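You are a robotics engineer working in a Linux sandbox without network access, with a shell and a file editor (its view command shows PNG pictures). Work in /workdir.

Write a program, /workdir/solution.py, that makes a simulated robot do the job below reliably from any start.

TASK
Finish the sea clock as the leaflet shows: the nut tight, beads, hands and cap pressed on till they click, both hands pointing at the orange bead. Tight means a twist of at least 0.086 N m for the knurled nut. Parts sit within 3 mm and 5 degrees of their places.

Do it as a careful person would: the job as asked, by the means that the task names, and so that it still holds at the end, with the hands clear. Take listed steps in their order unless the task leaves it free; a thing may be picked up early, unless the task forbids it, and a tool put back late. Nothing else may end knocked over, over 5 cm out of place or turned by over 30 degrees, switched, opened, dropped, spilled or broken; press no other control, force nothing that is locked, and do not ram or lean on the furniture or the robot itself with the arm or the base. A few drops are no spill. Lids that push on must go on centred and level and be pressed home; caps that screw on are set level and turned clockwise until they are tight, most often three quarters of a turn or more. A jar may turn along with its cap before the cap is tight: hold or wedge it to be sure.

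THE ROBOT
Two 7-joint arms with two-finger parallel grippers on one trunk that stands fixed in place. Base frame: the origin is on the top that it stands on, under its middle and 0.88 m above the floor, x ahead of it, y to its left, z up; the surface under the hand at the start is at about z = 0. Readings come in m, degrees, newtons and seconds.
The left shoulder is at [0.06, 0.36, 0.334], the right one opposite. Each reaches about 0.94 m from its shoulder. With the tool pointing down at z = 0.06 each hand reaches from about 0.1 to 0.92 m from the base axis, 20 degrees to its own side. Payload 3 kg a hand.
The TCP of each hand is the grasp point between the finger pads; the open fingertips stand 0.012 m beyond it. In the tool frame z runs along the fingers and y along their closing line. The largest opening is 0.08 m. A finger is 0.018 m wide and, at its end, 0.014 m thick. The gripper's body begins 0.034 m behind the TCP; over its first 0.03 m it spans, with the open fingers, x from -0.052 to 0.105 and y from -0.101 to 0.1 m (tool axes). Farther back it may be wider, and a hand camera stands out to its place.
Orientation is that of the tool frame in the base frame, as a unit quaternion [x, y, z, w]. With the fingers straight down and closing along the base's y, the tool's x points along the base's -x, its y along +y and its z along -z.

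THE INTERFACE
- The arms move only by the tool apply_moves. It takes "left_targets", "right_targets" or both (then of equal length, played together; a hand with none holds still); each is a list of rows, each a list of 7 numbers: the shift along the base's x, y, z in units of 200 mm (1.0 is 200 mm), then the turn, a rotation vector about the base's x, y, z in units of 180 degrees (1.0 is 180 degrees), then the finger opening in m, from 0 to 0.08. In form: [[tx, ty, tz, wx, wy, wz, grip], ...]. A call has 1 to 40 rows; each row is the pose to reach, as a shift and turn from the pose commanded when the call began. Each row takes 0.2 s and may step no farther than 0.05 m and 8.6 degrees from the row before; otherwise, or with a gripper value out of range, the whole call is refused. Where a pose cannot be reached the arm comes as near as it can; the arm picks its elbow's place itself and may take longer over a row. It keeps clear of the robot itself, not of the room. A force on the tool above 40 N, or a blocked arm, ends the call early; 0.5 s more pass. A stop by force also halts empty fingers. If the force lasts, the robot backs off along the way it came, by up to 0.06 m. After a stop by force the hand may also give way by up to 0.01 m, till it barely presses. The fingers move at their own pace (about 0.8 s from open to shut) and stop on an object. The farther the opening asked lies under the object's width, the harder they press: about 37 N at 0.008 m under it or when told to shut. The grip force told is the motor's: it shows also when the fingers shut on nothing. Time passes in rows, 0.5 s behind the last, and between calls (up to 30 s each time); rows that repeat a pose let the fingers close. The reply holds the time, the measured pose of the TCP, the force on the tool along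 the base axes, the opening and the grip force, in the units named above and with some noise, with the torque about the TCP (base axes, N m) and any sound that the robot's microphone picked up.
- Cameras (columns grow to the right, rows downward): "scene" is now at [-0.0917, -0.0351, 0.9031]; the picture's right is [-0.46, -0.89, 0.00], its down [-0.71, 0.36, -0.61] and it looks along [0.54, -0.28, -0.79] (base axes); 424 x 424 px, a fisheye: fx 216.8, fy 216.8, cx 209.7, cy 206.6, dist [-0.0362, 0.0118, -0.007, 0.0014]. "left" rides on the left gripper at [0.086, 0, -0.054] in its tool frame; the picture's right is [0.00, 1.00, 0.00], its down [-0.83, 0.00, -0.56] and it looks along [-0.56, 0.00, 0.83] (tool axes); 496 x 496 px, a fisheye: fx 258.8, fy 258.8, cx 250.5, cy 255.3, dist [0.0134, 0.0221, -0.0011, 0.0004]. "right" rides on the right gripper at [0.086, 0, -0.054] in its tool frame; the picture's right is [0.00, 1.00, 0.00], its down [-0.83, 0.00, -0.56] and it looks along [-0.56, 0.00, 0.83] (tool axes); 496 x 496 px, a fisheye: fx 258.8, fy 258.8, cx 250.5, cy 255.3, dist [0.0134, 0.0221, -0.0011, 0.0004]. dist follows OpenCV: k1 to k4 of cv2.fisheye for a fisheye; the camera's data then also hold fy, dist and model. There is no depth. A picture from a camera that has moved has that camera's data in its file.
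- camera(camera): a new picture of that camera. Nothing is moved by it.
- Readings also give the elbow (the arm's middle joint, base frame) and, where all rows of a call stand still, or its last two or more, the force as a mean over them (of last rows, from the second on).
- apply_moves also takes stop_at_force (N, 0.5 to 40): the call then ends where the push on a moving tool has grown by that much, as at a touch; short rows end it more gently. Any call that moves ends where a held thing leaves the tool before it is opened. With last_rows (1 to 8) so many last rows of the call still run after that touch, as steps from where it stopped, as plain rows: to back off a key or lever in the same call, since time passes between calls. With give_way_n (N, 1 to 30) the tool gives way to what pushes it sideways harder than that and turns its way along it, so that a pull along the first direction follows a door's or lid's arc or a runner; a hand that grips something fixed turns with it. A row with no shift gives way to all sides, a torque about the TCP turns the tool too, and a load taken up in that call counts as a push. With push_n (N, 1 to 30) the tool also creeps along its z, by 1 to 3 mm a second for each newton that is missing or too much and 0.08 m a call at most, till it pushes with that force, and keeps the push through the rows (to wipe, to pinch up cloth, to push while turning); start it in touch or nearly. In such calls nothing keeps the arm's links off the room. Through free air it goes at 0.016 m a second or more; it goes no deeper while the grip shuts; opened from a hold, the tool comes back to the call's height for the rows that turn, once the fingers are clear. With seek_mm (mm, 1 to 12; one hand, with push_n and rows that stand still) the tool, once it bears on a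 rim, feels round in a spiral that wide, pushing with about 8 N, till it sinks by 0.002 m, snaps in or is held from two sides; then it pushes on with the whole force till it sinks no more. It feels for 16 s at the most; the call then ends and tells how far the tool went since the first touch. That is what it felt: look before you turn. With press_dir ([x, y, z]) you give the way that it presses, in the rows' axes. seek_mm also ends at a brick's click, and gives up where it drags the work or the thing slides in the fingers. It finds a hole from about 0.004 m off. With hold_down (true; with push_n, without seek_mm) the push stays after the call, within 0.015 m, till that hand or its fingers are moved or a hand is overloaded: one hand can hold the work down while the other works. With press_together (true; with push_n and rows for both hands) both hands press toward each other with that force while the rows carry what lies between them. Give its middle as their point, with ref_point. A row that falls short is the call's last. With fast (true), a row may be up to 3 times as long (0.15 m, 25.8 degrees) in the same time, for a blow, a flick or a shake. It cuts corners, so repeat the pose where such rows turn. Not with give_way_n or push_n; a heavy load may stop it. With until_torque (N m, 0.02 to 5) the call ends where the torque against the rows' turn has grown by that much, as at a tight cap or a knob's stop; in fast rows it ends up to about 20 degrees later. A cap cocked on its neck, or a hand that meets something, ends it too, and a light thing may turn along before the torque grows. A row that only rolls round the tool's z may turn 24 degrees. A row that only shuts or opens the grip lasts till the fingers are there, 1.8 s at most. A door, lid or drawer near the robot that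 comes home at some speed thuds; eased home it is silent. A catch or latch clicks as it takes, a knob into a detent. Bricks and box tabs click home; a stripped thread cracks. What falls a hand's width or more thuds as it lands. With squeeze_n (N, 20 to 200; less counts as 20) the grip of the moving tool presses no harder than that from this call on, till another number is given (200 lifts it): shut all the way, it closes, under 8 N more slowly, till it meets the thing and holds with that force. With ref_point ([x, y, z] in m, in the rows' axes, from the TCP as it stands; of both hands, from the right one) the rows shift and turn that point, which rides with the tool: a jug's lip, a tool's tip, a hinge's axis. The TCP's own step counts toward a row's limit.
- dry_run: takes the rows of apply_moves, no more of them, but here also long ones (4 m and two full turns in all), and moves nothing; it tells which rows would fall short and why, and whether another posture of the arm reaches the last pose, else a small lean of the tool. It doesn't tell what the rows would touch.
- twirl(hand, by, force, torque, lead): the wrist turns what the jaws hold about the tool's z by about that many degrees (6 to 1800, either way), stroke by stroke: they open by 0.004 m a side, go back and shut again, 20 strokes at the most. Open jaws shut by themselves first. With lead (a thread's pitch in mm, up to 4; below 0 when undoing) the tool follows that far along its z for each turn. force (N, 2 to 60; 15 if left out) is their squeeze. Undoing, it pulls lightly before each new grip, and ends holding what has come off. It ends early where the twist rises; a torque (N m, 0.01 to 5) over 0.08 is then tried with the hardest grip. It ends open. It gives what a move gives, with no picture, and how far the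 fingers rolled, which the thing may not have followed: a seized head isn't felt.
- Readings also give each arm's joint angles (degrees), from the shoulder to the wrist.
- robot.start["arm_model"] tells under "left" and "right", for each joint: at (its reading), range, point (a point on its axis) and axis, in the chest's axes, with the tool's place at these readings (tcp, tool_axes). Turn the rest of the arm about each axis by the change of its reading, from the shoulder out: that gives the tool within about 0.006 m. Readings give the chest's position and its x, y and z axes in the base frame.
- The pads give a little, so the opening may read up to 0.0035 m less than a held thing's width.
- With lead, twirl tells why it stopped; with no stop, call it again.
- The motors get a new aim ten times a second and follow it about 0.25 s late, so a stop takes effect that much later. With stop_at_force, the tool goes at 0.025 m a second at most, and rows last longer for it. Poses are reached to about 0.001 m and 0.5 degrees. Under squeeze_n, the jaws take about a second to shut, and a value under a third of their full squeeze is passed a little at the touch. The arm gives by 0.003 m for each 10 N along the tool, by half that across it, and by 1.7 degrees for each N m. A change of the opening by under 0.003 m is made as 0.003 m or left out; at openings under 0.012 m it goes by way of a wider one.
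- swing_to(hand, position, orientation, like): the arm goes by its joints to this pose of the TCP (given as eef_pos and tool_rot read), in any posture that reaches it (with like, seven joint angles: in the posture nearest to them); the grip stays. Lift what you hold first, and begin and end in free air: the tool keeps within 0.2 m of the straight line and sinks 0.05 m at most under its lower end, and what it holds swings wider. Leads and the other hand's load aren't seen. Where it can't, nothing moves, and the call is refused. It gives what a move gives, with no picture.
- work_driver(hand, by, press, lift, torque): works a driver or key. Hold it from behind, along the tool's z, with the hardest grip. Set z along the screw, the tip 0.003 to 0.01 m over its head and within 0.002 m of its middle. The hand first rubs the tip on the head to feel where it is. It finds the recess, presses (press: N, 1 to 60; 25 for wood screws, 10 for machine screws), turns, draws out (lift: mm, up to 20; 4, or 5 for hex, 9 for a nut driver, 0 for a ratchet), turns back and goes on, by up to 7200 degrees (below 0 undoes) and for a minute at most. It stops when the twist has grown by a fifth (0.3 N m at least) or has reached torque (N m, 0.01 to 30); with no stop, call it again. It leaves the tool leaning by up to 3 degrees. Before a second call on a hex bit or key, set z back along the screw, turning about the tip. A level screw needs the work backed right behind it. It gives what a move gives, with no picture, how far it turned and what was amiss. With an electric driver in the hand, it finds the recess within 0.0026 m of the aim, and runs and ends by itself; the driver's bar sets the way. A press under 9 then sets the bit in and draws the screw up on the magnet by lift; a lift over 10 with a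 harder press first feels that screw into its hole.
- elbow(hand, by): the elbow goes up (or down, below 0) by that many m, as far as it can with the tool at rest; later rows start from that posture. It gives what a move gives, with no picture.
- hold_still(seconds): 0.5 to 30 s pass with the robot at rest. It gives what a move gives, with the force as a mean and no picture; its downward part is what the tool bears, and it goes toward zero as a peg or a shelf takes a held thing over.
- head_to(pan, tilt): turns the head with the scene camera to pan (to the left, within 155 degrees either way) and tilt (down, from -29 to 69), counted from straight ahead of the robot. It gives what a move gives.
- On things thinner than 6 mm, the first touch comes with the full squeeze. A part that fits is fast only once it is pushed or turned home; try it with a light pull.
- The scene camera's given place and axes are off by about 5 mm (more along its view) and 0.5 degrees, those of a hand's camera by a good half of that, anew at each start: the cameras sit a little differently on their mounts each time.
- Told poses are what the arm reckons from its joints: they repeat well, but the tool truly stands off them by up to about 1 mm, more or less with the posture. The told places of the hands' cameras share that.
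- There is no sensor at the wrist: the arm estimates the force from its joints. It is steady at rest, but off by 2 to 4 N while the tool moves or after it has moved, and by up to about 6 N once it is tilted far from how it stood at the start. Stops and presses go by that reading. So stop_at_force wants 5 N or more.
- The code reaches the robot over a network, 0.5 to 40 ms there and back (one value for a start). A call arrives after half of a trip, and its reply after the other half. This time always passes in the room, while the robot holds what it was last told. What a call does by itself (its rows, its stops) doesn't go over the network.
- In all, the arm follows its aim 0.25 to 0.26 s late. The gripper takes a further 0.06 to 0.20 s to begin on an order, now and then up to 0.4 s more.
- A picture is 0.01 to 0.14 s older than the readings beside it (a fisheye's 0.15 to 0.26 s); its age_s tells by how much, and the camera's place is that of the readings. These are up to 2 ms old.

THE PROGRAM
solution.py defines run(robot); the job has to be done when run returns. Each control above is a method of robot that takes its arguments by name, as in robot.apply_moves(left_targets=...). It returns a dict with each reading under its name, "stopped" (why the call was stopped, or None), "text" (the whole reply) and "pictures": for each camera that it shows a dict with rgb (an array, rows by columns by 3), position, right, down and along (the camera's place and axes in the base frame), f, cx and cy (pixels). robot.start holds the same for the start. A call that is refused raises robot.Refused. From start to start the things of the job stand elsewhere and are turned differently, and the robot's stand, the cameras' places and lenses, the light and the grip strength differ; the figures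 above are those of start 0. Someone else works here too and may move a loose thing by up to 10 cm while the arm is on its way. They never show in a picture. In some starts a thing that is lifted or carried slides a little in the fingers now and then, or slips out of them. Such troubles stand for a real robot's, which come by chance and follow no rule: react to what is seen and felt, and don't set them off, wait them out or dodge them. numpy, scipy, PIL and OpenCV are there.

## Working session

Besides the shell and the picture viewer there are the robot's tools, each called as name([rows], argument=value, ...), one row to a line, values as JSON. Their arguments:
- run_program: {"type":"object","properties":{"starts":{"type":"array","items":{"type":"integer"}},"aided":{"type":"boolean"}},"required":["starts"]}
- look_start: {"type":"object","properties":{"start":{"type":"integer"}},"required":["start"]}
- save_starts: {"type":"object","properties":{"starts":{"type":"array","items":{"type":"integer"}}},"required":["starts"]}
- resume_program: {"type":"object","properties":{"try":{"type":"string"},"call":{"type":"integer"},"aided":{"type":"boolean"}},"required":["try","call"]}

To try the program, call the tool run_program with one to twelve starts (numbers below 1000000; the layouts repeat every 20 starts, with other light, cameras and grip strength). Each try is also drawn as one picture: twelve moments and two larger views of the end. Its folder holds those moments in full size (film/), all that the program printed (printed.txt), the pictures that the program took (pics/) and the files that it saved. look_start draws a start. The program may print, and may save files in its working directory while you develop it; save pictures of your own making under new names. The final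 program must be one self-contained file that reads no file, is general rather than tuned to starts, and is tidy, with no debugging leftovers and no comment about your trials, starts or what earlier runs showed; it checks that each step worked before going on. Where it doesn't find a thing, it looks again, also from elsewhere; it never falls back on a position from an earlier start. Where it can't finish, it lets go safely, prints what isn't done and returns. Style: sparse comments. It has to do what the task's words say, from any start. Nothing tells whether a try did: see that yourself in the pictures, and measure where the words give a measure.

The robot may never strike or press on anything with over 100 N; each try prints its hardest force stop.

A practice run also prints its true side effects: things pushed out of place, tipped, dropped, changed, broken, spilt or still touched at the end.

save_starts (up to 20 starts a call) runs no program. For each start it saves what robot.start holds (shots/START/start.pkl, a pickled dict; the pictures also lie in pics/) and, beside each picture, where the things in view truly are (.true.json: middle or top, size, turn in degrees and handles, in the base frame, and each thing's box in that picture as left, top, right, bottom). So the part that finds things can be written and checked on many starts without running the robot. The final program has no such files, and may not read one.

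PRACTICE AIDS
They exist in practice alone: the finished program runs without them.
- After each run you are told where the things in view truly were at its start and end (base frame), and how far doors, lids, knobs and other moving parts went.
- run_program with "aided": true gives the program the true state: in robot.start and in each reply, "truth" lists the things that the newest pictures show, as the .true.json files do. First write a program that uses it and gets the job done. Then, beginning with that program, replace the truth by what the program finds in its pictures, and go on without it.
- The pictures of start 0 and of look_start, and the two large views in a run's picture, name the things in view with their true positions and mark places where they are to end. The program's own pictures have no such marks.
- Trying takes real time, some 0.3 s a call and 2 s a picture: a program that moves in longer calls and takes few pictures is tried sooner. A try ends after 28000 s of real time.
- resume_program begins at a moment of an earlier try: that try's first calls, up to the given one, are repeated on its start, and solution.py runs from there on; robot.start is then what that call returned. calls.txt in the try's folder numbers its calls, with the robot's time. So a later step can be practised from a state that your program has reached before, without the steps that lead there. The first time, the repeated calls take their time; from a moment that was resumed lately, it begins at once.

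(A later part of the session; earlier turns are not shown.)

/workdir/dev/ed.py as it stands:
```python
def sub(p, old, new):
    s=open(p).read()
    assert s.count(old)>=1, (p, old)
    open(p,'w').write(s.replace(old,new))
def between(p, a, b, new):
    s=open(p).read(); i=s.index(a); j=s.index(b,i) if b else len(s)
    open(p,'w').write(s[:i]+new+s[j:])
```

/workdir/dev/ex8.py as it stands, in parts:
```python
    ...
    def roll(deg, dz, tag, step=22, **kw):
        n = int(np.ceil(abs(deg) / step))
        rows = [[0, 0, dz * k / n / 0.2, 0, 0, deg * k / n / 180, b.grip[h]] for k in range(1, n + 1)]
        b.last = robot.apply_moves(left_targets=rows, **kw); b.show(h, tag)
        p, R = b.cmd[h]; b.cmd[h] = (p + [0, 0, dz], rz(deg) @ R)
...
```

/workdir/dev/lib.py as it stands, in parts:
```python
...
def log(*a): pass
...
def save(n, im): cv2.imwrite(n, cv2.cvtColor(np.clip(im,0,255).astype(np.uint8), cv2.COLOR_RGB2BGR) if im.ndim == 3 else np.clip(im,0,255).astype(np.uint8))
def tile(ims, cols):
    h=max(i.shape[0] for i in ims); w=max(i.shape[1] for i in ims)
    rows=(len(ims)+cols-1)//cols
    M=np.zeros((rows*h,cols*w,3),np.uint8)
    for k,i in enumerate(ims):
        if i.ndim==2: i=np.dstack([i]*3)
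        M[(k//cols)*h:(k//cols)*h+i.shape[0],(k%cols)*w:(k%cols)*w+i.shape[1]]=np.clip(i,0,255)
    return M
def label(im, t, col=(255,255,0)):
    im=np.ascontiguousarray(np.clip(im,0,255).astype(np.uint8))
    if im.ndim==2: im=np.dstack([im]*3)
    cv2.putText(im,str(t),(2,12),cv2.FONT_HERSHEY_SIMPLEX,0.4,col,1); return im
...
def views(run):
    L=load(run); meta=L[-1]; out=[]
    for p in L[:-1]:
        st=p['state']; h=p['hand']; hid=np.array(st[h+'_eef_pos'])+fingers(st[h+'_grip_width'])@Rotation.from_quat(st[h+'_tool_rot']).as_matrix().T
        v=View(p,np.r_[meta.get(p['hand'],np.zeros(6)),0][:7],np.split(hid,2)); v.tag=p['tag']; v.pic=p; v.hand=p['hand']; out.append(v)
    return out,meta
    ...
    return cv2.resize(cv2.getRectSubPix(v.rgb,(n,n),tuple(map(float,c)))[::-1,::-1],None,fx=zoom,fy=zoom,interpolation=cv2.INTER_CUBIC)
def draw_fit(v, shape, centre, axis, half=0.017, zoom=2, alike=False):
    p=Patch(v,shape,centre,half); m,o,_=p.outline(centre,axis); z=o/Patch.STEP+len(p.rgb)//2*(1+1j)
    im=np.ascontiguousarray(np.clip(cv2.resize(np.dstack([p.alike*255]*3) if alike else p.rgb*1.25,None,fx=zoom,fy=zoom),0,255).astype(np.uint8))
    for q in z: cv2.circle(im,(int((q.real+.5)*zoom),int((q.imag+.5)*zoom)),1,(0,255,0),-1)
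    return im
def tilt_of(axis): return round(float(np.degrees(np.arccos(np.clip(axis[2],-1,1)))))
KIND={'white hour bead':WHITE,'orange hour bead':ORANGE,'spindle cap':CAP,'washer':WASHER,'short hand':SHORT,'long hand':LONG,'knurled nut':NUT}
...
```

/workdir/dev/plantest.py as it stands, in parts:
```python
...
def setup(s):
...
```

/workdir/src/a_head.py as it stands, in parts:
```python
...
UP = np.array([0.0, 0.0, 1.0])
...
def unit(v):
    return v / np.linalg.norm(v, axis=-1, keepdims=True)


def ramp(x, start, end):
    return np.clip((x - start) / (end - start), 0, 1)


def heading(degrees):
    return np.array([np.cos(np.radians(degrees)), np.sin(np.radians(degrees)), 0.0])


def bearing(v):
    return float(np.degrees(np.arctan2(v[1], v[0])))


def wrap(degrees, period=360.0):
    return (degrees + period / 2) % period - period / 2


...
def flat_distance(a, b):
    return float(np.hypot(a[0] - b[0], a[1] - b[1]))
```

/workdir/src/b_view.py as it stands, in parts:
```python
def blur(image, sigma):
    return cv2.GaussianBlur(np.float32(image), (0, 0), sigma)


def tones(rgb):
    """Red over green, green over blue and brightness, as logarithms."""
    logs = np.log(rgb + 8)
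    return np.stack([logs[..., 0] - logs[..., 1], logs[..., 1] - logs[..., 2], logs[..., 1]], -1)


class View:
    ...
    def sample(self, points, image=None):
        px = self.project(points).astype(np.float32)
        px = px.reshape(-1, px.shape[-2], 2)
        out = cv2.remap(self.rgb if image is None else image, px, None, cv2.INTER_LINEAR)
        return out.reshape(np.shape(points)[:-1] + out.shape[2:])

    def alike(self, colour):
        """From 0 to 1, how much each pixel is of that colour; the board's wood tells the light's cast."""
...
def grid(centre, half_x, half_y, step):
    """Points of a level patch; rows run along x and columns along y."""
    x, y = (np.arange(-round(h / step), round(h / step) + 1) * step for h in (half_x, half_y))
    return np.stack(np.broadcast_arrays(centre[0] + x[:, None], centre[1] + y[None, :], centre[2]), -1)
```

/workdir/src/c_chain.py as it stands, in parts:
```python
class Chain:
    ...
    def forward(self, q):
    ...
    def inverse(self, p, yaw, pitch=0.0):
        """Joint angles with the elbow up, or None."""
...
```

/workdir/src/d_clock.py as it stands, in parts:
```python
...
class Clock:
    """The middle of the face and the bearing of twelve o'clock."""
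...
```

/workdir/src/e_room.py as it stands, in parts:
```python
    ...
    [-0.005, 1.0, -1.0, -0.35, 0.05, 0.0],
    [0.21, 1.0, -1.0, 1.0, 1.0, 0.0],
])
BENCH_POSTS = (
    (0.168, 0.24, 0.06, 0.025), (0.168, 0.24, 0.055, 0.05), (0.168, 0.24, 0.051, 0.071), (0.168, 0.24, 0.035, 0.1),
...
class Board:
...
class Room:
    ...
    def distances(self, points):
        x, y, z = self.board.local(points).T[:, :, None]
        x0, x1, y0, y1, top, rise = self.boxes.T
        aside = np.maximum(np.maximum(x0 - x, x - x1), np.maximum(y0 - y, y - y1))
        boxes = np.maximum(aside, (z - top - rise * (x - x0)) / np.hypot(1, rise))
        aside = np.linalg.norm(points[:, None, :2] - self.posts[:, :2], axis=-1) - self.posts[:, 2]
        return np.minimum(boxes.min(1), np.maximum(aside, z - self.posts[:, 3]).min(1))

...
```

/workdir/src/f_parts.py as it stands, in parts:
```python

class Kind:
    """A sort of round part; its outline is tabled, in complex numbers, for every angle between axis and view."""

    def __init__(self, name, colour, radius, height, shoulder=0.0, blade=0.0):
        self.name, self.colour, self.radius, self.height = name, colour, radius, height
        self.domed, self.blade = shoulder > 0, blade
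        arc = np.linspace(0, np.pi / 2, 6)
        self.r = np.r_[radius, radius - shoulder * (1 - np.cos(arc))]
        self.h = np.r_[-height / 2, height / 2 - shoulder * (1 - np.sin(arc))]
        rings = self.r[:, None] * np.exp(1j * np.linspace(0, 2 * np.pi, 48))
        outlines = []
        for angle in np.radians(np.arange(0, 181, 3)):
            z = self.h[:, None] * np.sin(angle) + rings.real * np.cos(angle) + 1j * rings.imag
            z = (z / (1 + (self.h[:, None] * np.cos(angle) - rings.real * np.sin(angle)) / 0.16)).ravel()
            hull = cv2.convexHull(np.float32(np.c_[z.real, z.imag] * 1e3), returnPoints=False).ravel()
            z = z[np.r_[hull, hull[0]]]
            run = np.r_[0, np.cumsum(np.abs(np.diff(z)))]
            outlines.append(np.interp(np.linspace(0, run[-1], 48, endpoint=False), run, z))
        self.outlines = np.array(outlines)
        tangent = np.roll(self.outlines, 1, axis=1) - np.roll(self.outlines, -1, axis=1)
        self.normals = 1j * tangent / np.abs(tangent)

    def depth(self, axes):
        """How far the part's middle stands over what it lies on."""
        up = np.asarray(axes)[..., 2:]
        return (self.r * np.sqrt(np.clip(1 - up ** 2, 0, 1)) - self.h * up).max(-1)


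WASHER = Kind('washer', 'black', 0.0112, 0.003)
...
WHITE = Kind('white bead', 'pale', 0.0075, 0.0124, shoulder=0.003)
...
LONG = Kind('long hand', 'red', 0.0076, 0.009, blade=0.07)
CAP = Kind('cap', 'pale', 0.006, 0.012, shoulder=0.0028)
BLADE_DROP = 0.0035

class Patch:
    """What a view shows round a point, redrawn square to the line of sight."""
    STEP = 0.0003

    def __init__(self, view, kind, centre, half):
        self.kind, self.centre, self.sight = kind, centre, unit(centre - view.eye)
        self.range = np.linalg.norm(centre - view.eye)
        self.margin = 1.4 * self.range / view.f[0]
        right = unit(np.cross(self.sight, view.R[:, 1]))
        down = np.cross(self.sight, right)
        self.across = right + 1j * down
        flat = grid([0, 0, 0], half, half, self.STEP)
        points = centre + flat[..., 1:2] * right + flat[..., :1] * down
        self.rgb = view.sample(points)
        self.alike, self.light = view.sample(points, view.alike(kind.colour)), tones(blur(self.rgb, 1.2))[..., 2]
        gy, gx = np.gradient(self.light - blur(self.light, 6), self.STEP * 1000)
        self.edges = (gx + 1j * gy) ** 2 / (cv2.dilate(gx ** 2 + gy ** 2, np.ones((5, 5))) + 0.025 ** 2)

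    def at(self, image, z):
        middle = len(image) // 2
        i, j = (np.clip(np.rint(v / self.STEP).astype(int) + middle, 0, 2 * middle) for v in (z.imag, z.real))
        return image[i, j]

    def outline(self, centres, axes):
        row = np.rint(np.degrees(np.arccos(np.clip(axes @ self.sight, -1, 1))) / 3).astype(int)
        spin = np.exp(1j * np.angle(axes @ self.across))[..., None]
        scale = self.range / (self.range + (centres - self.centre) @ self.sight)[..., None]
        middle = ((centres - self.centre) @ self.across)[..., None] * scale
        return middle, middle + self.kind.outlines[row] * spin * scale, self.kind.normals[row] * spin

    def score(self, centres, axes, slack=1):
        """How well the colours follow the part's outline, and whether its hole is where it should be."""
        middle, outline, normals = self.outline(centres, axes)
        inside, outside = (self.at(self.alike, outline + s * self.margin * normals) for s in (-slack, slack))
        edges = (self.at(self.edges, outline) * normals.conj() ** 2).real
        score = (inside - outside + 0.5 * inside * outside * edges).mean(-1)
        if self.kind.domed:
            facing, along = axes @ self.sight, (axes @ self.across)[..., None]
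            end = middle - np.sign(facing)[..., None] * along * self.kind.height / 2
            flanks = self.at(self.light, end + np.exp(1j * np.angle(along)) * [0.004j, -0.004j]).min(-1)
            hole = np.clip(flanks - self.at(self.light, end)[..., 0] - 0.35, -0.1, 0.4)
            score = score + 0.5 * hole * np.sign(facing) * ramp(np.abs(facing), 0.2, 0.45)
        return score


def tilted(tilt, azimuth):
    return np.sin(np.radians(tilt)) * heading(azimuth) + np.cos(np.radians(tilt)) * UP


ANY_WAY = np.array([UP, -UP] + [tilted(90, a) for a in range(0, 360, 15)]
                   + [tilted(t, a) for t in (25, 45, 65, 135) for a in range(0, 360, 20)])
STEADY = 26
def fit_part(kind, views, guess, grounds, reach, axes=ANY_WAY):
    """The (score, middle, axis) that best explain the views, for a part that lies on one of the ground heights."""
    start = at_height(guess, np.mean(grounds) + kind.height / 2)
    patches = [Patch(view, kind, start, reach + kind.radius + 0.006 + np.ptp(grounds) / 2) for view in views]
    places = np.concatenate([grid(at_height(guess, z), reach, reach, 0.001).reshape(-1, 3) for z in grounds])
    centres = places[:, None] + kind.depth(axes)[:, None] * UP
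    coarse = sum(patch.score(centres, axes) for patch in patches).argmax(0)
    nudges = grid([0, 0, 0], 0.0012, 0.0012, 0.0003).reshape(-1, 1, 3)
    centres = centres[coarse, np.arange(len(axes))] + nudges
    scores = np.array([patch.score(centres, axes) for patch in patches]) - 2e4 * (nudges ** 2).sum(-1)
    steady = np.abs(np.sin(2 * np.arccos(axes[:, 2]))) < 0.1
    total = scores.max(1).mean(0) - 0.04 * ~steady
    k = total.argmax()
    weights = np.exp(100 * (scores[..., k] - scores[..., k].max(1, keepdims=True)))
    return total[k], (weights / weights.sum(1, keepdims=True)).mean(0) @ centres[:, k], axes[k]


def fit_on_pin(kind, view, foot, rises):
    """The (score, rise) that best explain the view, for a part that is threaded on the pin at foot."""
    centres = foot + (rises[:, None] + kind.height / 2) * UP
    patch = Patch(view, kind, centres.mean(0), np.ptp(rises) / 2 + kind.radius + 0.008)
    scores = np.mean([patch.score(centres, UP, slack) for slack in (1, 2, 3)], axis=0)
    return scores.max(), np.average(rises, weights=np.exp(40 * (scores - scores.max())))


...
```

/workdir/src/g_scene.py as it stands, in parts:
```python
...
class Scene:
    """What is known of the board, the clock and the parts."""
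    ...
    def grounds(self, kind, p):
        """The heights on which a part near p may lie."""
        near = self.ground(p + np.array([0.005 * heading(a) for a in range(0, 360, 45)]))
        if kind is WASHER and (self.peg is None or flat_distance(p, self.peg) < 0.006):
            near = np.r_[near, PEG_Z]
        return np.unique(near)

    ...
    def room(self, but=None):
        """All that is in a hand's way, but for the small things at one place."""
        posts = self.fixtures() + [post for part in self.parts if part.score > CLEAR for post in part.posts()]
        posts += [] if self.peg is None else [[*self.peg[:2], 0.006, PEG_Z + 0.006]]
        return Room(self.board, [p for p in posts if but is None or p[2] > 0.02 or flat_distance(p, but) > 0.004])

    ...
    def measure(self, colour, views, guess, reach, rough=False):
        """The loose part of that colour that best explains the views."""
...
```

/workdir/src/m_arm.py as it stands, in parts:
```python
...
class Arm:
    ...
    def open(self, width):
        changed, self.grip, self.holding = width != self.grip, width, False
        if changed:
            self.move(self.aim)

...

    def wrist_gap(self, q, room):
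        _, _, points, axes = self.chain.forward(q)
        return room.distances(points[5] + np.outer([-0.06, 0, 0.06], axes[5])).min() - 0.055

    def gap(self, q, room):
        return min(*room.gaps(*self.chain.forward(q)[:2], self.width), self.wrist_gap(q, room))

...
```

View /tmp/a.png

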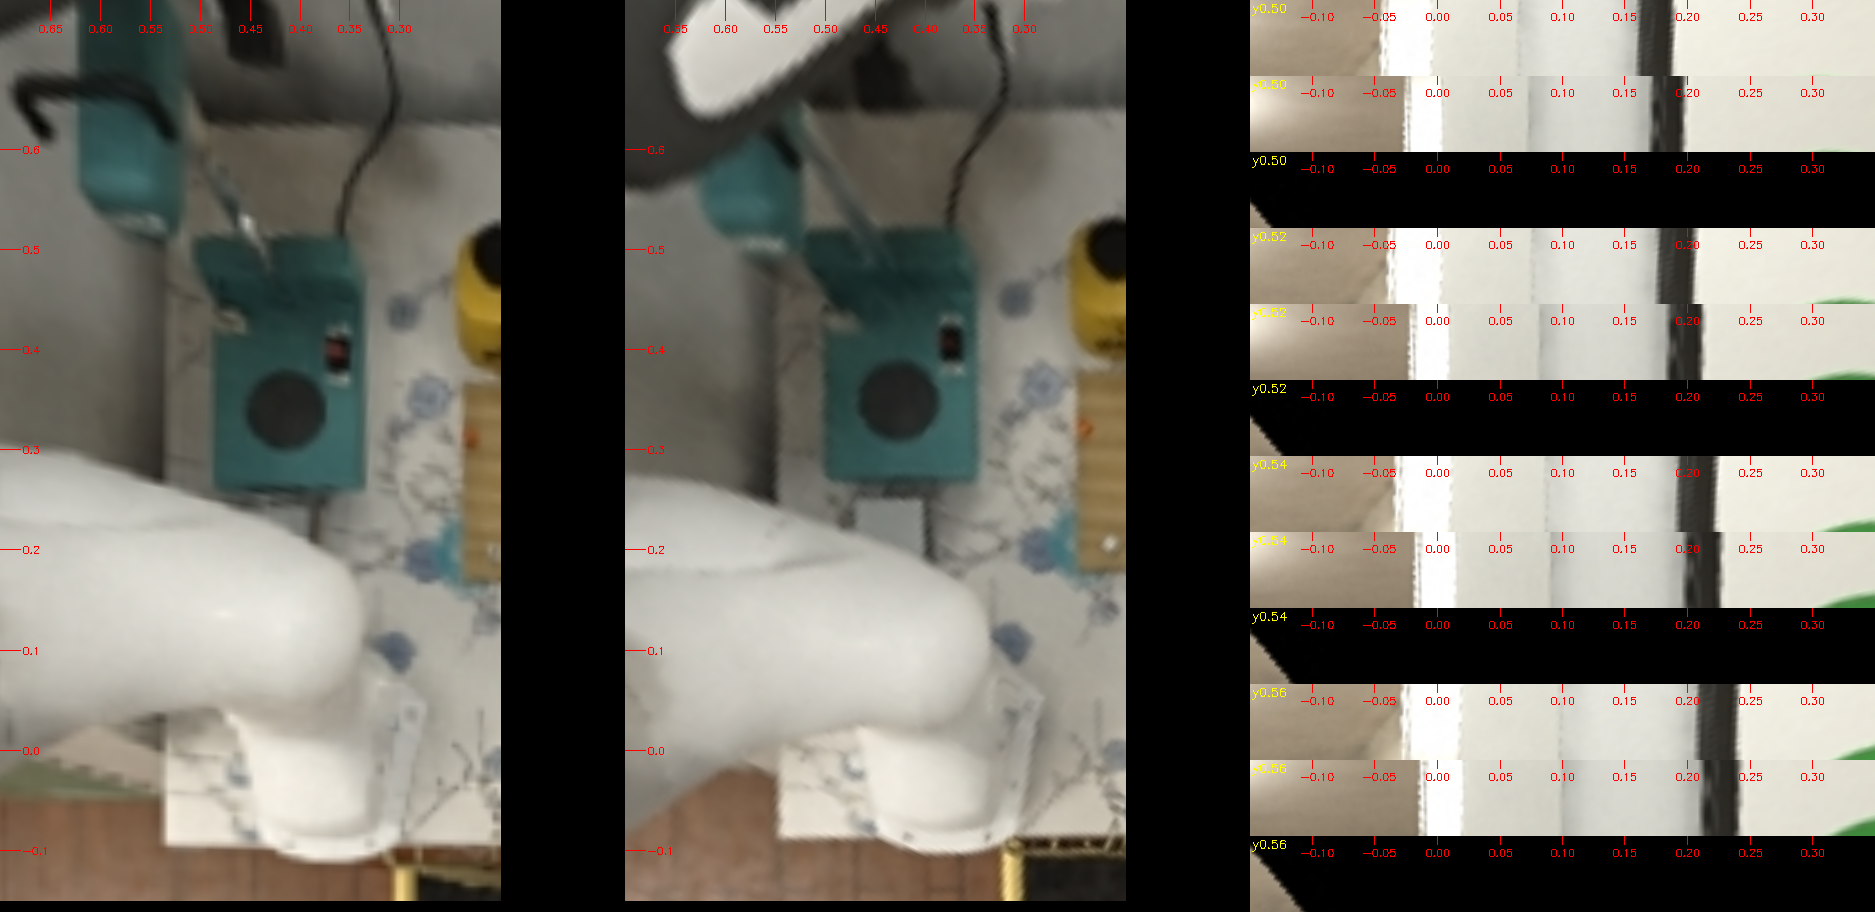

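```bash
cd /workdir && python - <<'E'
import sys; sys.path.insert(0,'dev')
from ed import *
sub('src/e_room.py',"    [0.21, 1.0, -1.0, 1.0, 1.0, 0.0],\n","    [0.21, 1.0, -1.0, 1.0, 1.0, 0.0],\n    [-0.28, 1.0, 0.59, 1.0, 1.0, 0.0],\n")
between('src/m_arm.py',"    def wrist_gap","    def gap(",'''    def link_gap(self, q, room):
        _, _, points, axes = self.chain.forward(q)
        elbow, wrist = (points[k] + np.outer([-0.06, 0, 0.06], axes[k]) for k in (3, 5))
        return room.distances(np.vstack([elbow, wrist, (elbow + wrist)[1] / 2])).min() - 0.055

''')
sub('src/m_arm.py',"self.wrist_gap","self.link_gap")
E
cat > /tmp/t2.py <<'E'
import sys; sys.path.insert(0,'/workdir/dev')
from plantest import *
for s in range(20):
    W,sc=setup(s); room=sc.room(); o=[]
    for arm in W.arms:
        p0=arm.aim; p1=p0+[-0.03,0,0.06]; p2=np.array([0.3,p1[1],p1[2]+0.04])
        qs=[arm.q]+[arm.chain.inverse(p,0) for p in (p1,p2)]
        if arm.hand=='left': qs+=list(np.linspace(qs[-1],arm.chain.inverse(*arm.rest),5)[1:])
        o.append((np.round(p0*1000).astype(int).tolist(),[None if q is None else round(1000*arm.link_gap(q,room)) for q in qs],[None if q is None else round(1000*arm.gap(q,room)) for q in qs][:3]))
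    print(s,*o)
E
python /tmp/t2.py; cat dev/ex23.py
```

```text
0 ([474, -101, 339], [9, 34, 127], [-42, -12, 127]) ([310, 269, 326], [57, 89, 74, 75, 73, 88, 105], [28, 28, 60])
1 ([468, -125, 315], [19, 44, 137], [-36, -6, 132]) ([473, 330, 364], [51, 79, 95, 96, 92, 99, 105], [-41, -11, 52])
2 ([479, -79, 276], [0, 27, 119], [-47, -17, 119]) ([470, 304, 348], [50, 77, 95, 89, 82, 94, 105], [-38, -8, 42])
3 ([485, -30, 279], [-13, 13, 105], [-52, -23, 105]) ([448, 424, 363], [68, 97, 100, 109, 118, 127, 135], [-29, 11, 51])
4 ([485, -9, 326], [-17, 10, 101], [-53, -23, 101]) ([444, 341, 335], [80, 98, 89, 101, 97, 101, 105], [-32, 5, 23])
5 ([483, -42, 310], [-15, 11, 108], [-56, -26, 108]) ([378, 303, 281], [33, 73, 88, 90, 88, 100, 111], [0, 0, 15])
6 ([484, -39, 288], [-10, 16, 107], [-51, -22, 107]) ([364, 320, 364], [96, 80, 96, 93, 88, 97, 105], [-2, 26, 52])
7 ([479, -78, 352], [-45, -20, 104], [-89, -59, 90]) ([466, 461, 364], [19, 32, 51, 65, 81, 97, 113], [-57, -28, 20])
8 ([477, -89, 299], [4, 30, 123], [-45, -15, 123]) ([368, 316, 364], [96, 75, 97, 92, 87, 97, 105], [-2, 30, 52])
9 ([472, -111, 290], [12, 38, 122], [-40, -10, 122]) ([408, 263, 362], [16, 14, 63, 67, 68, 67, 55], [-3, 14, 50])
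10 ([481, 62, 262], [-24, 4, 100], [-49, -19, 100]) ([405, 561, 364], [81, 106, 106, 126, 138, 136, 135], [28, 57, 82])
11 ([481, -66, 361], [-8, 23, 115], [-49, -19, 115]) ([471, 302, 324], [48, 76, 92, 91, 83, 94, 105], [-39, -9, 42])
12 ([485, -8, 354], [-16, 10, 101], [-53, -23, 101]) ([479, 472, 357], [31, 58, 86, 102, 119, 129, 135], [-55, -17, 45])
13 ([479, -76, 346], [0, 25, 118], [-47, -17, 118]) ([477, 293, 272], [24, 69, 90, 91, 83, 92, 105], [-45, -15, 6])
14 ([481, -60, 358], [-19, 13, 113], [-57, -27, 113]) ([457, 323, 324], [56, 86, 89, 92, 90, 98, 105], [-33, -3, 23])
15 ([477, -88, 349], [-7, 29, 123], [-45, -15, 123]) ([385, 294, 269], [21, 68, 89, 91, 84, 92, 105], [2, 3, 3])
16 ([470, -117, 314], [16, 41, 134], [-38, -8, 132]) ([374, 310, 324], [75, 73, 91, 95, 86, 96, 105], [-13, 18, 36])
17 ([485, -20, 310], [-18, 8, 103], [-58, -28, 103]) ([337, 349, 336], [68, 90, 89, 101, 113, 124, 135], [11, 30, 54])
18 ([475, -100, 257], [7, 34, 119], [-43, -13, 119]) ([410, 259, 260], [11, 69, 69, 71, 71, 87, 105], [11, 38, 38])
19 ([482, -58, 292], [-34, -8, 113], [-78, -48, 103]) ([420, 436, 349], [59, 62, 70, 81, 93, 105, 117], [-63, -3, 37])
def run(robot):
    robot = Spy(robot); job = Job(robot); W = job.watch
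    try:
        sc = job.scene = W.begin(); P = job.planner = Planner(W); W.survey()
        rng = np.random.default_rng(int(abs(sc.clock.noon) * 100))
        for name, kind, n in (('spindle cap', CAP, 9), ('white hour bead', WHITE, 4)):
            guess = max((p for p in sc.parts if p.kind is kind), key=lambda p: p.score); p = guess.centre; sc.parts.remove(guess)
            for k in range(n):
                try:
                    TAG[0] = f'{kind.name}{k} top'; W.glance(p); arm = W.arm
                    t = min(things(robot.truth, name), key=lambda t: flat_distance(t['centre'], p)); p = np.array(t['centre']); log('TRUE', t)
                    TAG[0] = f'{kind.name}{k} obl'
                    for a in (-110, 0, 110): arm.look_at(p, sc.room(), 0.075 * heading(bearing(sc.board.centre - p) + a))
                    TAG[0] = f'{kind.name}{k} low'
                    y0 = arm.pose.yaw
                    for a in (0, 120, 240): arm.look_from([Pose(at_height(p, 0.075), y0 + a + d) for d in (0, 20, -20, 40, -40)], sc.room())
                    TAG[0] = f'{kind.name}{k} near'
                    part = Part(kind, FAINT, p); a, b = [(-29, 45), (45, -29)][rng.integers(2)]
                    if t['tilt'] > 160 or t['tilt'] < 20 or rng.random() < 0.7:
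                        G = P.grasps(part, [a]); rng.shuffle(G); spots = P.free_spots(part, SEATS[0]); sc.parts.append(part)
                        for _, g in G:
                            if abs((g.pose.p - p)[:2]).max() < 0.001 and P.fits(arm, g.pose, sc.room(but=p), g.opening):
                                end = P.lay_down(arm, g, b, spots)
                                if end: break
                        else: sc.parts.remove(part); continue
                    else:
                        G = P.grasps(part, [0]); rng.shuffle(G); spots = P.free_spots(part, SEATS[0]); rng.shuffle(spots); sc.parts.append(part)
                        g = next(g for _, g in G if abs((g.pose.p - p)[:2]).max() < 0.001 and P.fits(arm, g.pose, sc.room(but=p), g.opening)); end = P.lay_down(arm, g, 0, spots)
                    job.pick(Plan(arm, g, end)); TAG[0] = f'{kind.name}{k} held'; arm.look(); job.put_down(end); p = sc.parts.pop().centre
                except Setback as e:
                    log('SETBACK', e); job.recover(SEATS[0])
            sc.parts.append(Part(kind, 1, p))
    finally:
        finish(job)
```

```bash
cd /workdir && cat > dev/cls.py <<'E'
import sys,re; sys.path.insert(0,'/workdir/dev')
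from lib import *
def cases():
    for s in (7,13,17):
        V,meta=views(f'037_start{s}'); sc=Scene(Board(*meta['board']),Clock(*meta['clock_right']))
        tags=list(dict.fromkeys(v.tag.rsplit(' ',1)[0] for v in V if v.tag))
        T=[eval(l[5:]) for l in open(f'/workdir/runs/037_start{s}/log.txt') if l.startswith('TRUE')]
        for tag,t in zip(tags,T):
            G={k:[v for v in V if v.tag==tag+' '+k] for k in ('top','obl','low','near','held')}
            G['top']=G['top'][-1:]
            yield s,tag,t,G,sc
if __name__=='__main__':
  for s,tag,t,G,sc in cases():
    p=np.array(t['centre']); o=[]
    for name,vs in (('top',G['top']),('t+o',G['top']+G['obl']),('low',G['low']),('all',G['top']+G['obl']+G['low'])):
        if not vs: o.append('-'); continue
        part=sc.measure('pale',vs,p,0.005)
        ok=part.kind is KIND[t['name']] and abs(tilt_of(part.axis)-t['tilt'])<20
        o.append('%s%s%-3d %.2f%s'%(' ' if ok else '*',part.kind.name[0],tilt_of(part.axis),part.score,'' if part.upright or tilt_of(part.axis)>170 else ' az%4d'%bearing(part.axis)))
    print(s,tag[:3]+tag[-1],'T%-3d y%4d'%(t['tilt'],t['yaw']),*['%-20s'%x for x in o],flush=True)
E
python dev/cls.py
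```

```text
7 cap0 T0   y -71  c0   0.92            c0   0.64            c0   0.48            c0   0.57          
7 cap1 T90  y -50 *c0   0.70           *c0   0.62            c90  0.48 az  29     c90  0.53 az  45   
7 cap2 T90  y  91 *c0   0.77           *c0   0.58            c90  0.40 az 180    *c0   0.47          
7 cap3 T90  y  91 *c0   0.81           *c0   0.58            c90  0.41 az 180     c90  0.51 az 180   
7 cap4 T86  y  99 *c0   0.74           *c0   0.57            c90  0.41 az 180    *c0   0.47          
7 cap5 T86  y-169  c90  0.66 az -90     c90  0.61 az  90     c90  0.56 az -90     c90  0.61 az  90   
7 cap6 T90  y  -1 *c0   0.71            c90  0.58 az  90     c90  0.71 az 180     c90  0.57 az  90   
7 cap7 T90  y-117 *c0   0.77           *c0   0.59            c90  0.68 az -30    *c0   0.57          
7 cap8 T90  y   1 *c0   0.67            c90  0.56 az  90     c90  0.52 az -90     c90  0.53 az  90   
7 whi0 T0   y -38  w0   0.91            w0   0.81            w0   0.79            w0   0.81          
7 whi1 T180 y -93  w180 1.10            w180 1.01            w180 1.01            w180 1.01          
7 whi2 T90  y -43  w90  0.94 az  45     w90  0.91 az  45     w90  0.86 az  45     w90  0.89 az  45   
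7 whi3 T180 y 125  w180 1.11            w180 1.00            w180 1.03            w180 1.01          
13 cap0 T0   y -37  c0   0.75            c0   0.69           -                     c0   0.69          
13 cap1 T90  y  10 *c0   0.67           *c0   0.56            c90  0.61 az -75     c90  0.57 az -75   
13 cap2 T90  y  42 *c0   0.67           *c0   0.54            c90  0.56 az 135     c90  0.51 az -45   
13 cap3 T90  y  42  c90  0.88 az 135     c90  0.70 az -45     c90  0.51 az 135     c90  0.60 az 135   
13 cap4 T180 y -95 *w0   0.91            c180 0.66            c180 0.61            c180 0.64          
13 cap5 T180 y-108 *w180 0.81            c180 0.71            c180 0.61            c180 0.66          
13 cap6 T90  y-178 *c0   0.72           *c0   0.59            c90  0.50 az -90     c90  0.56 az -90   
13 cap7 T90  y-178  c90  0.91 az -90     c90  0.77 az -90     c90  0.55 az -90     c90  0.67 az -90   
13 cap8 T90  y-178  c90  0.89 az -90     c90  0.77 az -90     c90  0.54 az -90     c90  0.67 az -90   
17 cap0 T0   y -98  c0   0.51           *c25  0.49 az   0     c0   0.53            c0   0.49          
17 cap1 T0   y -13 *c90  0.58 az 135     c0   0.58            c0   0.49            c0   0.54          
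17 cap2 T86  y-178  c90  0.83 az  90     c90  0.70 az  90     c90  0.57 az -90     c90  0.67 az  90   
17 cap3 T86  y 103 *c0   0.73           *c0   0.59            c90  0.53 az   0     c90  0.55 az   0   
17 cap4 T90  y -89  c90  0.74 az 180     c90  0.63 az 180     c90  0.55 az 180     c90  0.59 az 180   
17 cap5 T90  y  -2 *c0   0.72            c90  0.66 az -90     c90  0.59 az -90     c90  0.64 az -90   
17 cap6 T90  y  82 *c0   0.68           *c0   0.62            c90  0.53 az 180     c90  0.57 az 165   
17 cap7 T90  y  53 *c0   0.74           *c0   0.61            c90  0.60 az 150     c90  0.60 az 150   
17 cap8 T180 y-122 *w0   0.89            c180 0.59            c180 0.59            c180 0.59          
17 whi0 T0   y  93  w0   0.93            w0   0.80            w0   0.83            w0   0.80          
17 whi1 T85  y 140  w90  0.91 az-135     w90  0.84 az-135     w90  0.89 az-135     w90  0.86 az-135   
17 whi2 T85  y  -3  w90  0.89 az  90     w90  0.79 az  90    *c90  0.69 az  90     w90  0.76 az  90   
17 whi3 T90  y  50  w90  0.89 az 135     w90  0.78 az 135     w90  0.80 az 135     w90  0.79 az 135   
```

```bash
cd /workdir && cat > /tmp/t3.py <<'E'
import sys; sys.path.insert(0,'/workdir/dev')
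from cls import *
ims=[]
for s,tag,t,G,sc in cases():
    if (s,tag) not in ((7,'cap0'),(7,'cap2'),(7,'cap7'),(13,'cap0'),(13,'cap1'),(13,'cap4'),(17,'cap0'),(17,'cap1'),(17,'cap3'),(17,'cap8')): continue
    p=np.array(t['centre'])
    vs=(G['top']+G['obl']+G['low']+G['near'][:1])
    row=[label(cv2.resize(Patch(v,CAP,p,0.014).rgb*1.25,None,fx=1.6,fy=1.6),'%d %s T%d %s'%(s,tag,t['tilt'],v.tag.split()[-1])) for v in vs]
    if G['held']:
        v=G['held'][0]; st=v.pic['state']; R=Rotation.from_quat(st[v.hand+'_tool_rot']).as_matrix(); q=np.array(st[v.hand+'_eef_pos'])+R@[0,0,0.008]
        row.append(label(cv2.resize(Patch(v,CAP,q,0.014).rgb*1.25,None,fx=1.6,fy=1.6),'held'))
    row+= [np.zeros((10,10,3))]*(9-len(row)); ims+=row
save('/tmp/a.png',tile(ims,9))
E
python /tmp/t3.py
```

```text
(no output)
```

View /tmp/a.png

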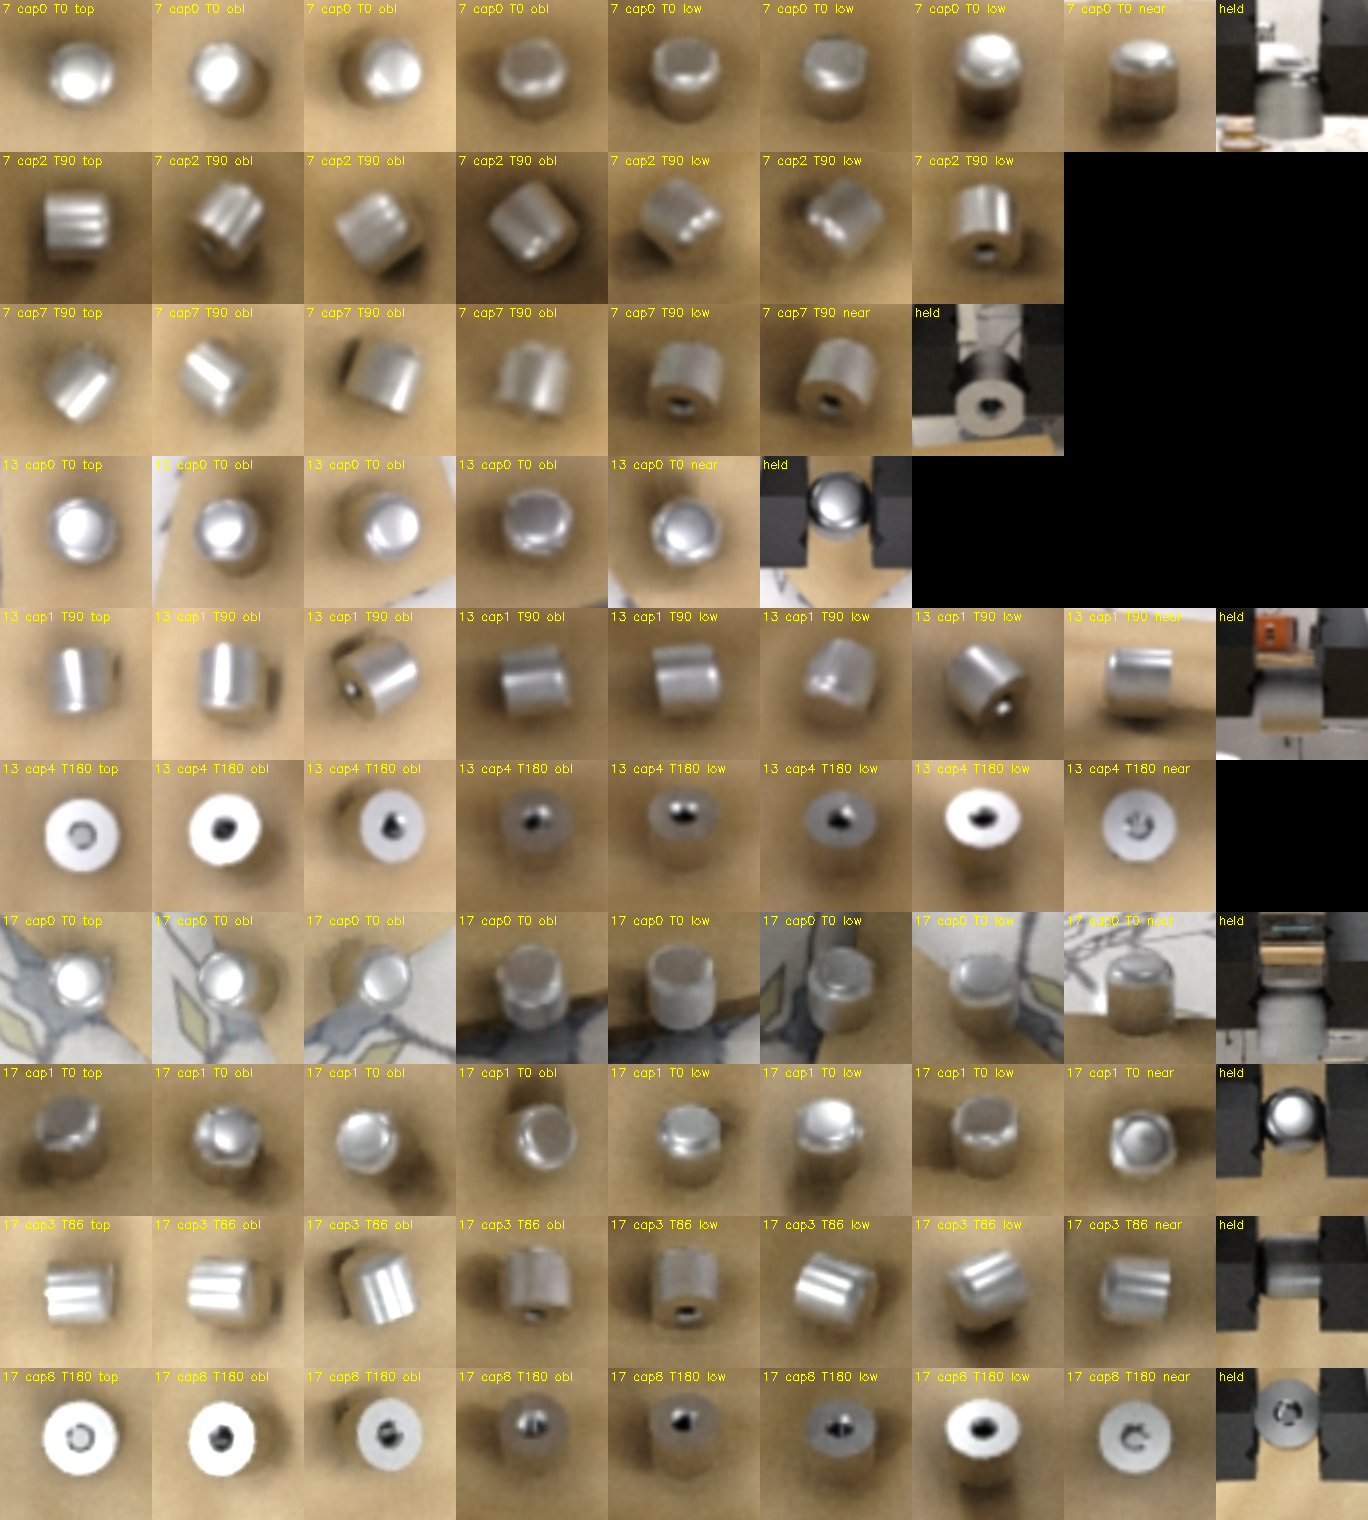

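```bash
cd /workdir && cp -r src /tmp/src_before_mirror && python - <<'E'
import sys; sys.path.insert(0,'dev')
from ed import *
between('src/f_parts.py',"class Kind:","    def depth(",'''class Kind:
    """A sort of round part, by its profile; a mirror-like one shows its colour only where it reflects the ceiling."""

    def __init__(self, name, colour, radius, height, shoulder=0.0, blade=0.0, mirror=False):
        self.name, self.colour, self.radius, self.height = name, colour, radius, height
        self.domed, self.blade, self.mirror = shoulder > 0, blade, mirror
        arc = np.linspace(0, np.pi / 2, 7)
        self.r = np.r_[radius, radius, radius - shoulder * (1 - np.cos(arc))]
        self.h = np.r_[-height / 2, -height / 2, height / 2 - shoulder * (1 - np.sin(arc))]
        self.slope = np.r_[-np.pi / 2, 0, arc]

    def outline(self, axis, sight, across):
        """Points round the part's picture, as complex numbers."""
        side = unit(np.cross(axis, sight + 1e-6))
        turns = np.linspace(0, 2 * np.pi, 48, endpoint=False)[:, None, None]
        radial = np.cos(turns) * side + np.sin(turns) * np.cross(axis, side)
        points = self.r[:, None] * radial + self.h[:, None] * axis
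        if self.mirror:
            normals = np.cos(self.slope)[:, None] * radial + np.sin(self.slope)[:, None] * axis
            facing = normals @ sight
            points = points[(facing < 0) & (sight[2] - 2 * facing * normals[..., 2] > -0.2)]
        z = (points @ across / (1 + points @ sight / 0.16)).ravel()
        hull = cv2.convexHull(np.float32(np.c_[z.real, z.imag] * 1e3), returnPoints=False).ravel()
        z = z[np.r_[hull, hull[0]]]
        run = np.r_[0, np.cumsum(np.abs(np.diff(z)))]
        return np.interp(np.linspace(0, run[-1], 48, endpoint=False), run, z)

''')
sub('src/f_parts.py',"CAP = Kind('cap', 'pale', 0.006, 0.012, shoulder=0.0028)","CAP = Kind('cap', 'pale', 0.0066, 0.012, shoulder=0.003, mirror=True)")
between('src/f_parts.py',"class Patch:","def tilted(",'''class Patch:
    """What a view shows round a point, redrawn square to the line of sight, to be matched with a part along some axes."""
    STEP = 0.0003

    def __init__(self, view, kind, axes, centre, half):
        self.kind, self.axes, self.centre, self.sight = kind, axes, centre, unit(centre - view.eye)
        self.range = np.linalg.norm(centre - view.eye)
        self.margin = 1.4 * self.range / view.f[0]
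        right = unit(np.cross(self.sight, view.R[:, 1]))
        down = np.cross(self.sight, right)
        self.across = right + 1j * down
        flat = grid([0, 0, 0], half, half, self.STEP)
        points = centre + flat[..., 1:2] * right + flat[..., :1] * down
        self.rgb = view.sample(points)
        self.alike, self.light = view.sample(points, view.alike(kind.colour)), tones(blur(self.rgb, 1.2))[..., 2]
        gy, gx = np.gradient(self.light - blur(self.light, 6), self.STEP * 1000)
        self.edges = (gx + 1j * gy) ** 2 / (cv2.dilate(gx ** 2 + gy ** 2, np.ones((5, 5))) + 0.025 ** 2)
        self.outlines = np.array([kind.outline(axis, self.sight, self.across) for axis in axes])
        self.normals = 1j * np.exp(1j * np.angle(np.roll(self.outlines, 1, axis=1) - np.roll(self.outlines, -1, axis=1)))

    def at(self, image, z):
        middle = len(image) // 2
        i, j = (np.clip(np.rint(v / self.STEP).astype(int) + middle, 0, 2 * middle) for v in (z.imag, z.real))
        return image[i, j]

    def score(self, centres, slack=1):
        """How well the colours follow the part's outline, and whether its hole and streaks are where they should be."""
        scale = self.range / (self.range + (centres - self.centre) @ self.sight)[..., None]
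        middle = ((centres - self.centre) @ self.across)[..., None] * scale
        outline, normals = middle + self.outlines * scale, self.normals
        inside, outside = (self.at(self.alike, outline + s * self.margin * normals) for s in (-slack, slack))
        edges = (self.at(self.edges, outline) * normals.conj() ** 2).real
        score = (inside - outside + 0.5 * inside * outside * edges).mean(-1)
        facing, along = self.axes @ self.sight, (self.axes @ self.across)[:, None]
        spin = np.exp(1j * np.angle(along))
        if self.kind.domed:
            end = middle - np.sign(facing)[:, None] * along * self.kind.height / 2
            flanks = self.at(self.light, end + spin * [0.004j, -0.004j]).min(-1)
            hole = np.clip(flanks - self.at(self.light, end + spin * [0, 0.0019j, -0.0019j]).min(-1) - 0.35, -0.1, 0.4)
            score = score + 0.5 * hole * np.sign(facing) * ramp(np.abs(facing), 0.2, 0.45)
        if self.kind.mirror:
            core = 0.45 * outline[..., ::3] + 0.55 * outline.mean(-1, keepdims=True)
            streaks = -(self.at(self.edges, core) * spin.conj() ** 2).real.mean(-1)
            score = score + 0.3 * (streaks - 0.3) * (1 - self.axes[:, 2] ** 2)
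        return score


''')
sub('src/f_parts.py',"Patch(view, kind, start, reach","Patch(view, kind, axes, start, reach")
sub('src/f_parts.py',"patch.score(centres, axes)","patch.score(centres)")
sub('src/f_parts.py',"Patch(view, kind, centres.mean(0),","Patch(view, kind, UP[None], centres.mean(0),")
sub('src/f_parts.py',"patch.score(centres, UP, slack)","patch.score(centres, slack)")
between('dev/lib.py',"def draw_fit","    im=np.asc","""def draw_fit(v, shape, centre, axis, half=0.017, zoom=2, alike=False):
    p=Patch(v,shape,np.array(axis)[None],centre,half); z=p.outlines[0]/Patch.STEP+len(p.rgb)//2*(1+1j)
""")
E
cat > dev/cls2.py <<'E'
import sys; sys.path.insert(0,'/workdir/dev')
from cls import *
for s,tag,t,G,sc in cases():
    p=np.array(t['centre']); o=[]; K=KIND[t['name']]
    for name,vs in (('top',G['top']),('t+o',G['top']+G['obl']),('low',G['low'])):
        if not vs: o.append('-'); continue
        g=sc.grounds(CAP,p); R={}
        for k in (CAP,WHITE):
            for n,ax in (('0',ANY_WAY[:1]),('i',ANY_WAY[1:2]),('l',ANY_WAY[2:STEADY])): R[k.name[0]+n]=fit_part(k,vs,p,g,0.004,ax)
        right=K.name[0]+('0' if t['tilt']<20 else 'i' if t['tilt']>160 else 'l')
        rival=max((k for k in R if k!=right),key=lambda k:R[k][0]); sc_,c,ax=R[right]
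        az=wrap(bearing(ax)-(t['yaw']+90)) if right[1]=='l' else 0
        o.append('%.2f %+.2f %s az%4d e%.1f'%(sc_,sc_-R[rival][0],rival,az,1000*flat_distance(c,p)))
    print(s,tag[:3]+tag[-1],'T%-3d'%(t['tilt']),*['| %-26s'%x for x in o],flush=True)
E
python dev/cls2.py
```

```text
7 cap0 T0   | 0.89 +0.21 cl az   0 e1.0  | 0.91 +0.26 cl az   0 e0.9  | 0.79 +0.09 ci az   0 e0.4 
7 cap1 T90  | 0.75 +0.07 c0 az   5 e1.5  | 0.77 +0.10 c0 az   5 e1.5  | 0.71 +0.12 c0 az -10 e0.8 
7 cap2 T90  | 0.93 +0.20 c0 az  -1 e1.3  | 0.91 +0.13 c0 az  -1 e1.2  | 0.76 +0.14 c0 az  -1 e0.7 
7 cap3 T90  | 0.89 +0.13 c0 az  -1 e0.5  | 0.88 +0.11 c0 az  -1 e0.7  | 0.79 +0.16 c0 az  -1 e0.6 
7 cap4 T86  | 0.93 +0.23 c0 az  -9 e1.7  | 0.86 +0.11 c0 az  -9 e1.3  | 0.75 +0.07 c0 az  -9 e1.0 
7 cap5 T86  | 0.72 +0.11 c0 az -11 e1.0  | 0.76 +0.12 c0 az -11 e0.8  | 0.63 +0.10 c0 az -11 e0.8 
7 cap6 T90  | 0.69 +0.04 c0 az   1 e1.5  | 0.76 +0.09 c0 az   1 e1.4  | 0.60 +0.15 c0 az   1 e1.1 
7 cap7 T90  | 0.71 +0.00 c0 az  -3 e2.1  | 0.76 +0.02 c0 az  -3 e1.3  | 0.71 -0.04 c0 az  -3 e1.1 
7 cap8 T90  | 0.73 +0.10 c0 az  -1 e1.0  | 0.80 +0.13 c0 az  -1 e1.2  | 0.80 +0.14 c0 az  -1 e0.6 
7 whi0 T0   | 0.91 +0.07 wi az   0 e0.4  | 0.83 +0.11 wi az   0 e0.7  | 0.80 +0.04 wl az   0 e1.2 
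7 whi1 T180 | 1.09 +0.40 wl az   0 e0.8  | 1.00 +0.29 wl az   0 e0.7  | 1.01 +0.33 wl az   0 e0.2 
7 whi2 T90  | 0.95 +0.21 w0 az  -2 e0.8  | 0.91 +0.19 w0 az  -2 e0.6  | 0.88 +0.28 wi az  -2 e0.4 
7 whi3 T180 | 1.09 +0.40 ci az   0 e1.0  | 0.99 +0.27 wl az   0 e0.7  | 1.02 +0.36 wl az   0 e0.7 
13 cap0 T0   | 0.63 -0.14 ci az   0 e1.3  | 0.72 -0.05 ci az   0 e0.7  | -                         
13 cap1 T90  | 0.74 +0.09 c0 az 170 e0.6  | 0.79 +0.11 c0 az 170 e0.9  | 0.75 +0.14 c0 az-175 e1.0 
13 cap2 T90  | 0.82 +0.17 c0 az   3 e1.5  | 0.83 +0.14 c0 az   3 e1.6  | 0.81 +0.22 c0 az   3 e0.9 
13 cap3 T90  | 0.73 +0.01 ci az   3 e1.9  | 0.81 +0.12 c0 az   3 e1.4  | 0.75 +0.11 c0 az   3 e1.2 
13 cap4 T180 | 0.94 +0.07 wi az   0 e1.0  | 0.95 +0.35 wi az   0 e1.1  | 0.98 +0.42 c0 az   0 e0.9 
13 cap5 T180 | 1.15 +0.36 wi az   0 e0.8  | 1.00 +0.42 wi az   0 e0.8  | 1.00 +0.47 c0 az   0 e0.7 
13 cap6 T90  | 0.79 +0.10 c0 az  -2 e1.6  | 0.82 +0.11 c0 az  -2 e1.8  | 0.87 +0.27 c0 az  -2 e1.5 
13 cap7 T90  | 0.64 -0.12 ci az  -2 e1.9  | 0.73 +0.08 ci az  -2 e1.7  | 0.74 +0.17 c0 az  -2 e1.5 
13 cap8 T90  | 0.68 -0.08 ci az  -2 e1.9  | 0.76 +0.08 ci az  -2 e1.6  | 0.74 +0.15 c0 az  -2 e1.2 
17 cap0 T0   | 0.47 +0.06 w0 az   0 e2.7  | 0.54 +0.17 ci az   0 e1.6  | 0.56 +0.16 ci az   0 e1.6 
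17 cap1 T0   | 0.91 +0.07 ci az   0 e1.2  | 0.90 +0.12 ci az   0 e1.2  | 0.83 +0.22 ci az   0 e1.4 
17 cap2 T86  | 0.75 +0.04 c0 az 178 e1.8  | 0.84 +0.13 c0 az 178 e1.3  | 0.73 -0.03 c0 az 178 e1.8 
17 cap3 T86  | 0.80 +0.10 c0 az -13 e1.0  | 0.86 +0.12 c0 az 167 e1.3  | 0.78 +0.24 c0 az 167 e1.1 
17 cap4 T90  | 0.85 +0.20 c0 az 179 e1.0  | 0.86 +0.16 c0 az 179 e1.1  | 0.68 +0.13 c0 az 179 e1.0 
17 cap5 T90  | 0.77 +0.08 c0 az   2 e1.7  | 0.85 +0.16 c0 az-178 e1.0  | 0.81 +0.26 c0 az-178 e0.6 
17 cap6 T90  | 0.74 +0.11 c0 az   8 e1.8  | 0.80 +0.10 c0 az   8 e1.8  | 0.74 +0.16 c0 az  -7 e1.3 
17 cap7 T90  | 0.72 +0.04 c0 az   7 e0.8  | 0.80 +0.10 c0 az   7 e0.9  | 0.72 +0.17 c0 az   7 e0.5 
17 cap8 T180 | 0.90 +0.09 w0 az   0 e1.4  | 0.88 +0.35 wi az   0 e1.4  | 0.96 +0.40 c0 az   0 e1.2 
17 whi0 T0   | 0.94 +0.08 wi az   0 e1.0  | 0.80 +0.16 wi az   0 e0.7  | 0.83 +0.06 wl az   0 e0.4 
17 whi1 T85  | 0.92 +0.18 w0 az  -5 e0.7  | 0.84 +0.12 w0 az  -5 e0.5  | 0.90 +0.30 w0 az  -5 e0.1 
17 whi2 T85  | 0.90 +0.16 w0 az   3 e0.3  | 0.77 +0.07 w0 az   3 e0.2  | 0.65 +0.10 w0 az   3 e0.0 
17 whi3 T90  | 0.90 +0.17 w0 az  -5 e0.5  | 0.78 +0.14 w0 az  -5 e0.6  | 0.80 +0.33 w0 az  -5 e0.5 
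```

```bash
cd /workdir && cat > /tmp/t3.py <<'E'
import sys; sys.path.insert(0,'/workdir/dev')
from cls import *
ims=[]
for s,tag,t,G,sc in cases():
    if (s,tag) not in ((7,'cap0'),(7,'cap4'),(7,'cap7'),(13,'cap0'),(13,'cap1'),(13,'cap7'),(17,'cap2'),(17,'cap4')): continue
    p=np.array(t['centre']); ax=UP if t['tilt']<20 else heading(t['yaw']+90)
    vs=(G['top']+G['obl']+G['low'])[:5]
    row=[label(draw_fit(v,CAP,p,ax,0.013,1.9,al),'%d %s T%d'%(s,tag,t['tilt'])) for v in vs for al in (False,True)]
    row+= [np.zeros((10,10,3))]*(10-len(row)); ims+=row
save('/tmp/a.png',tile(ims,10))
E
python /tmp/t3.py
```

```text
(no output)
```

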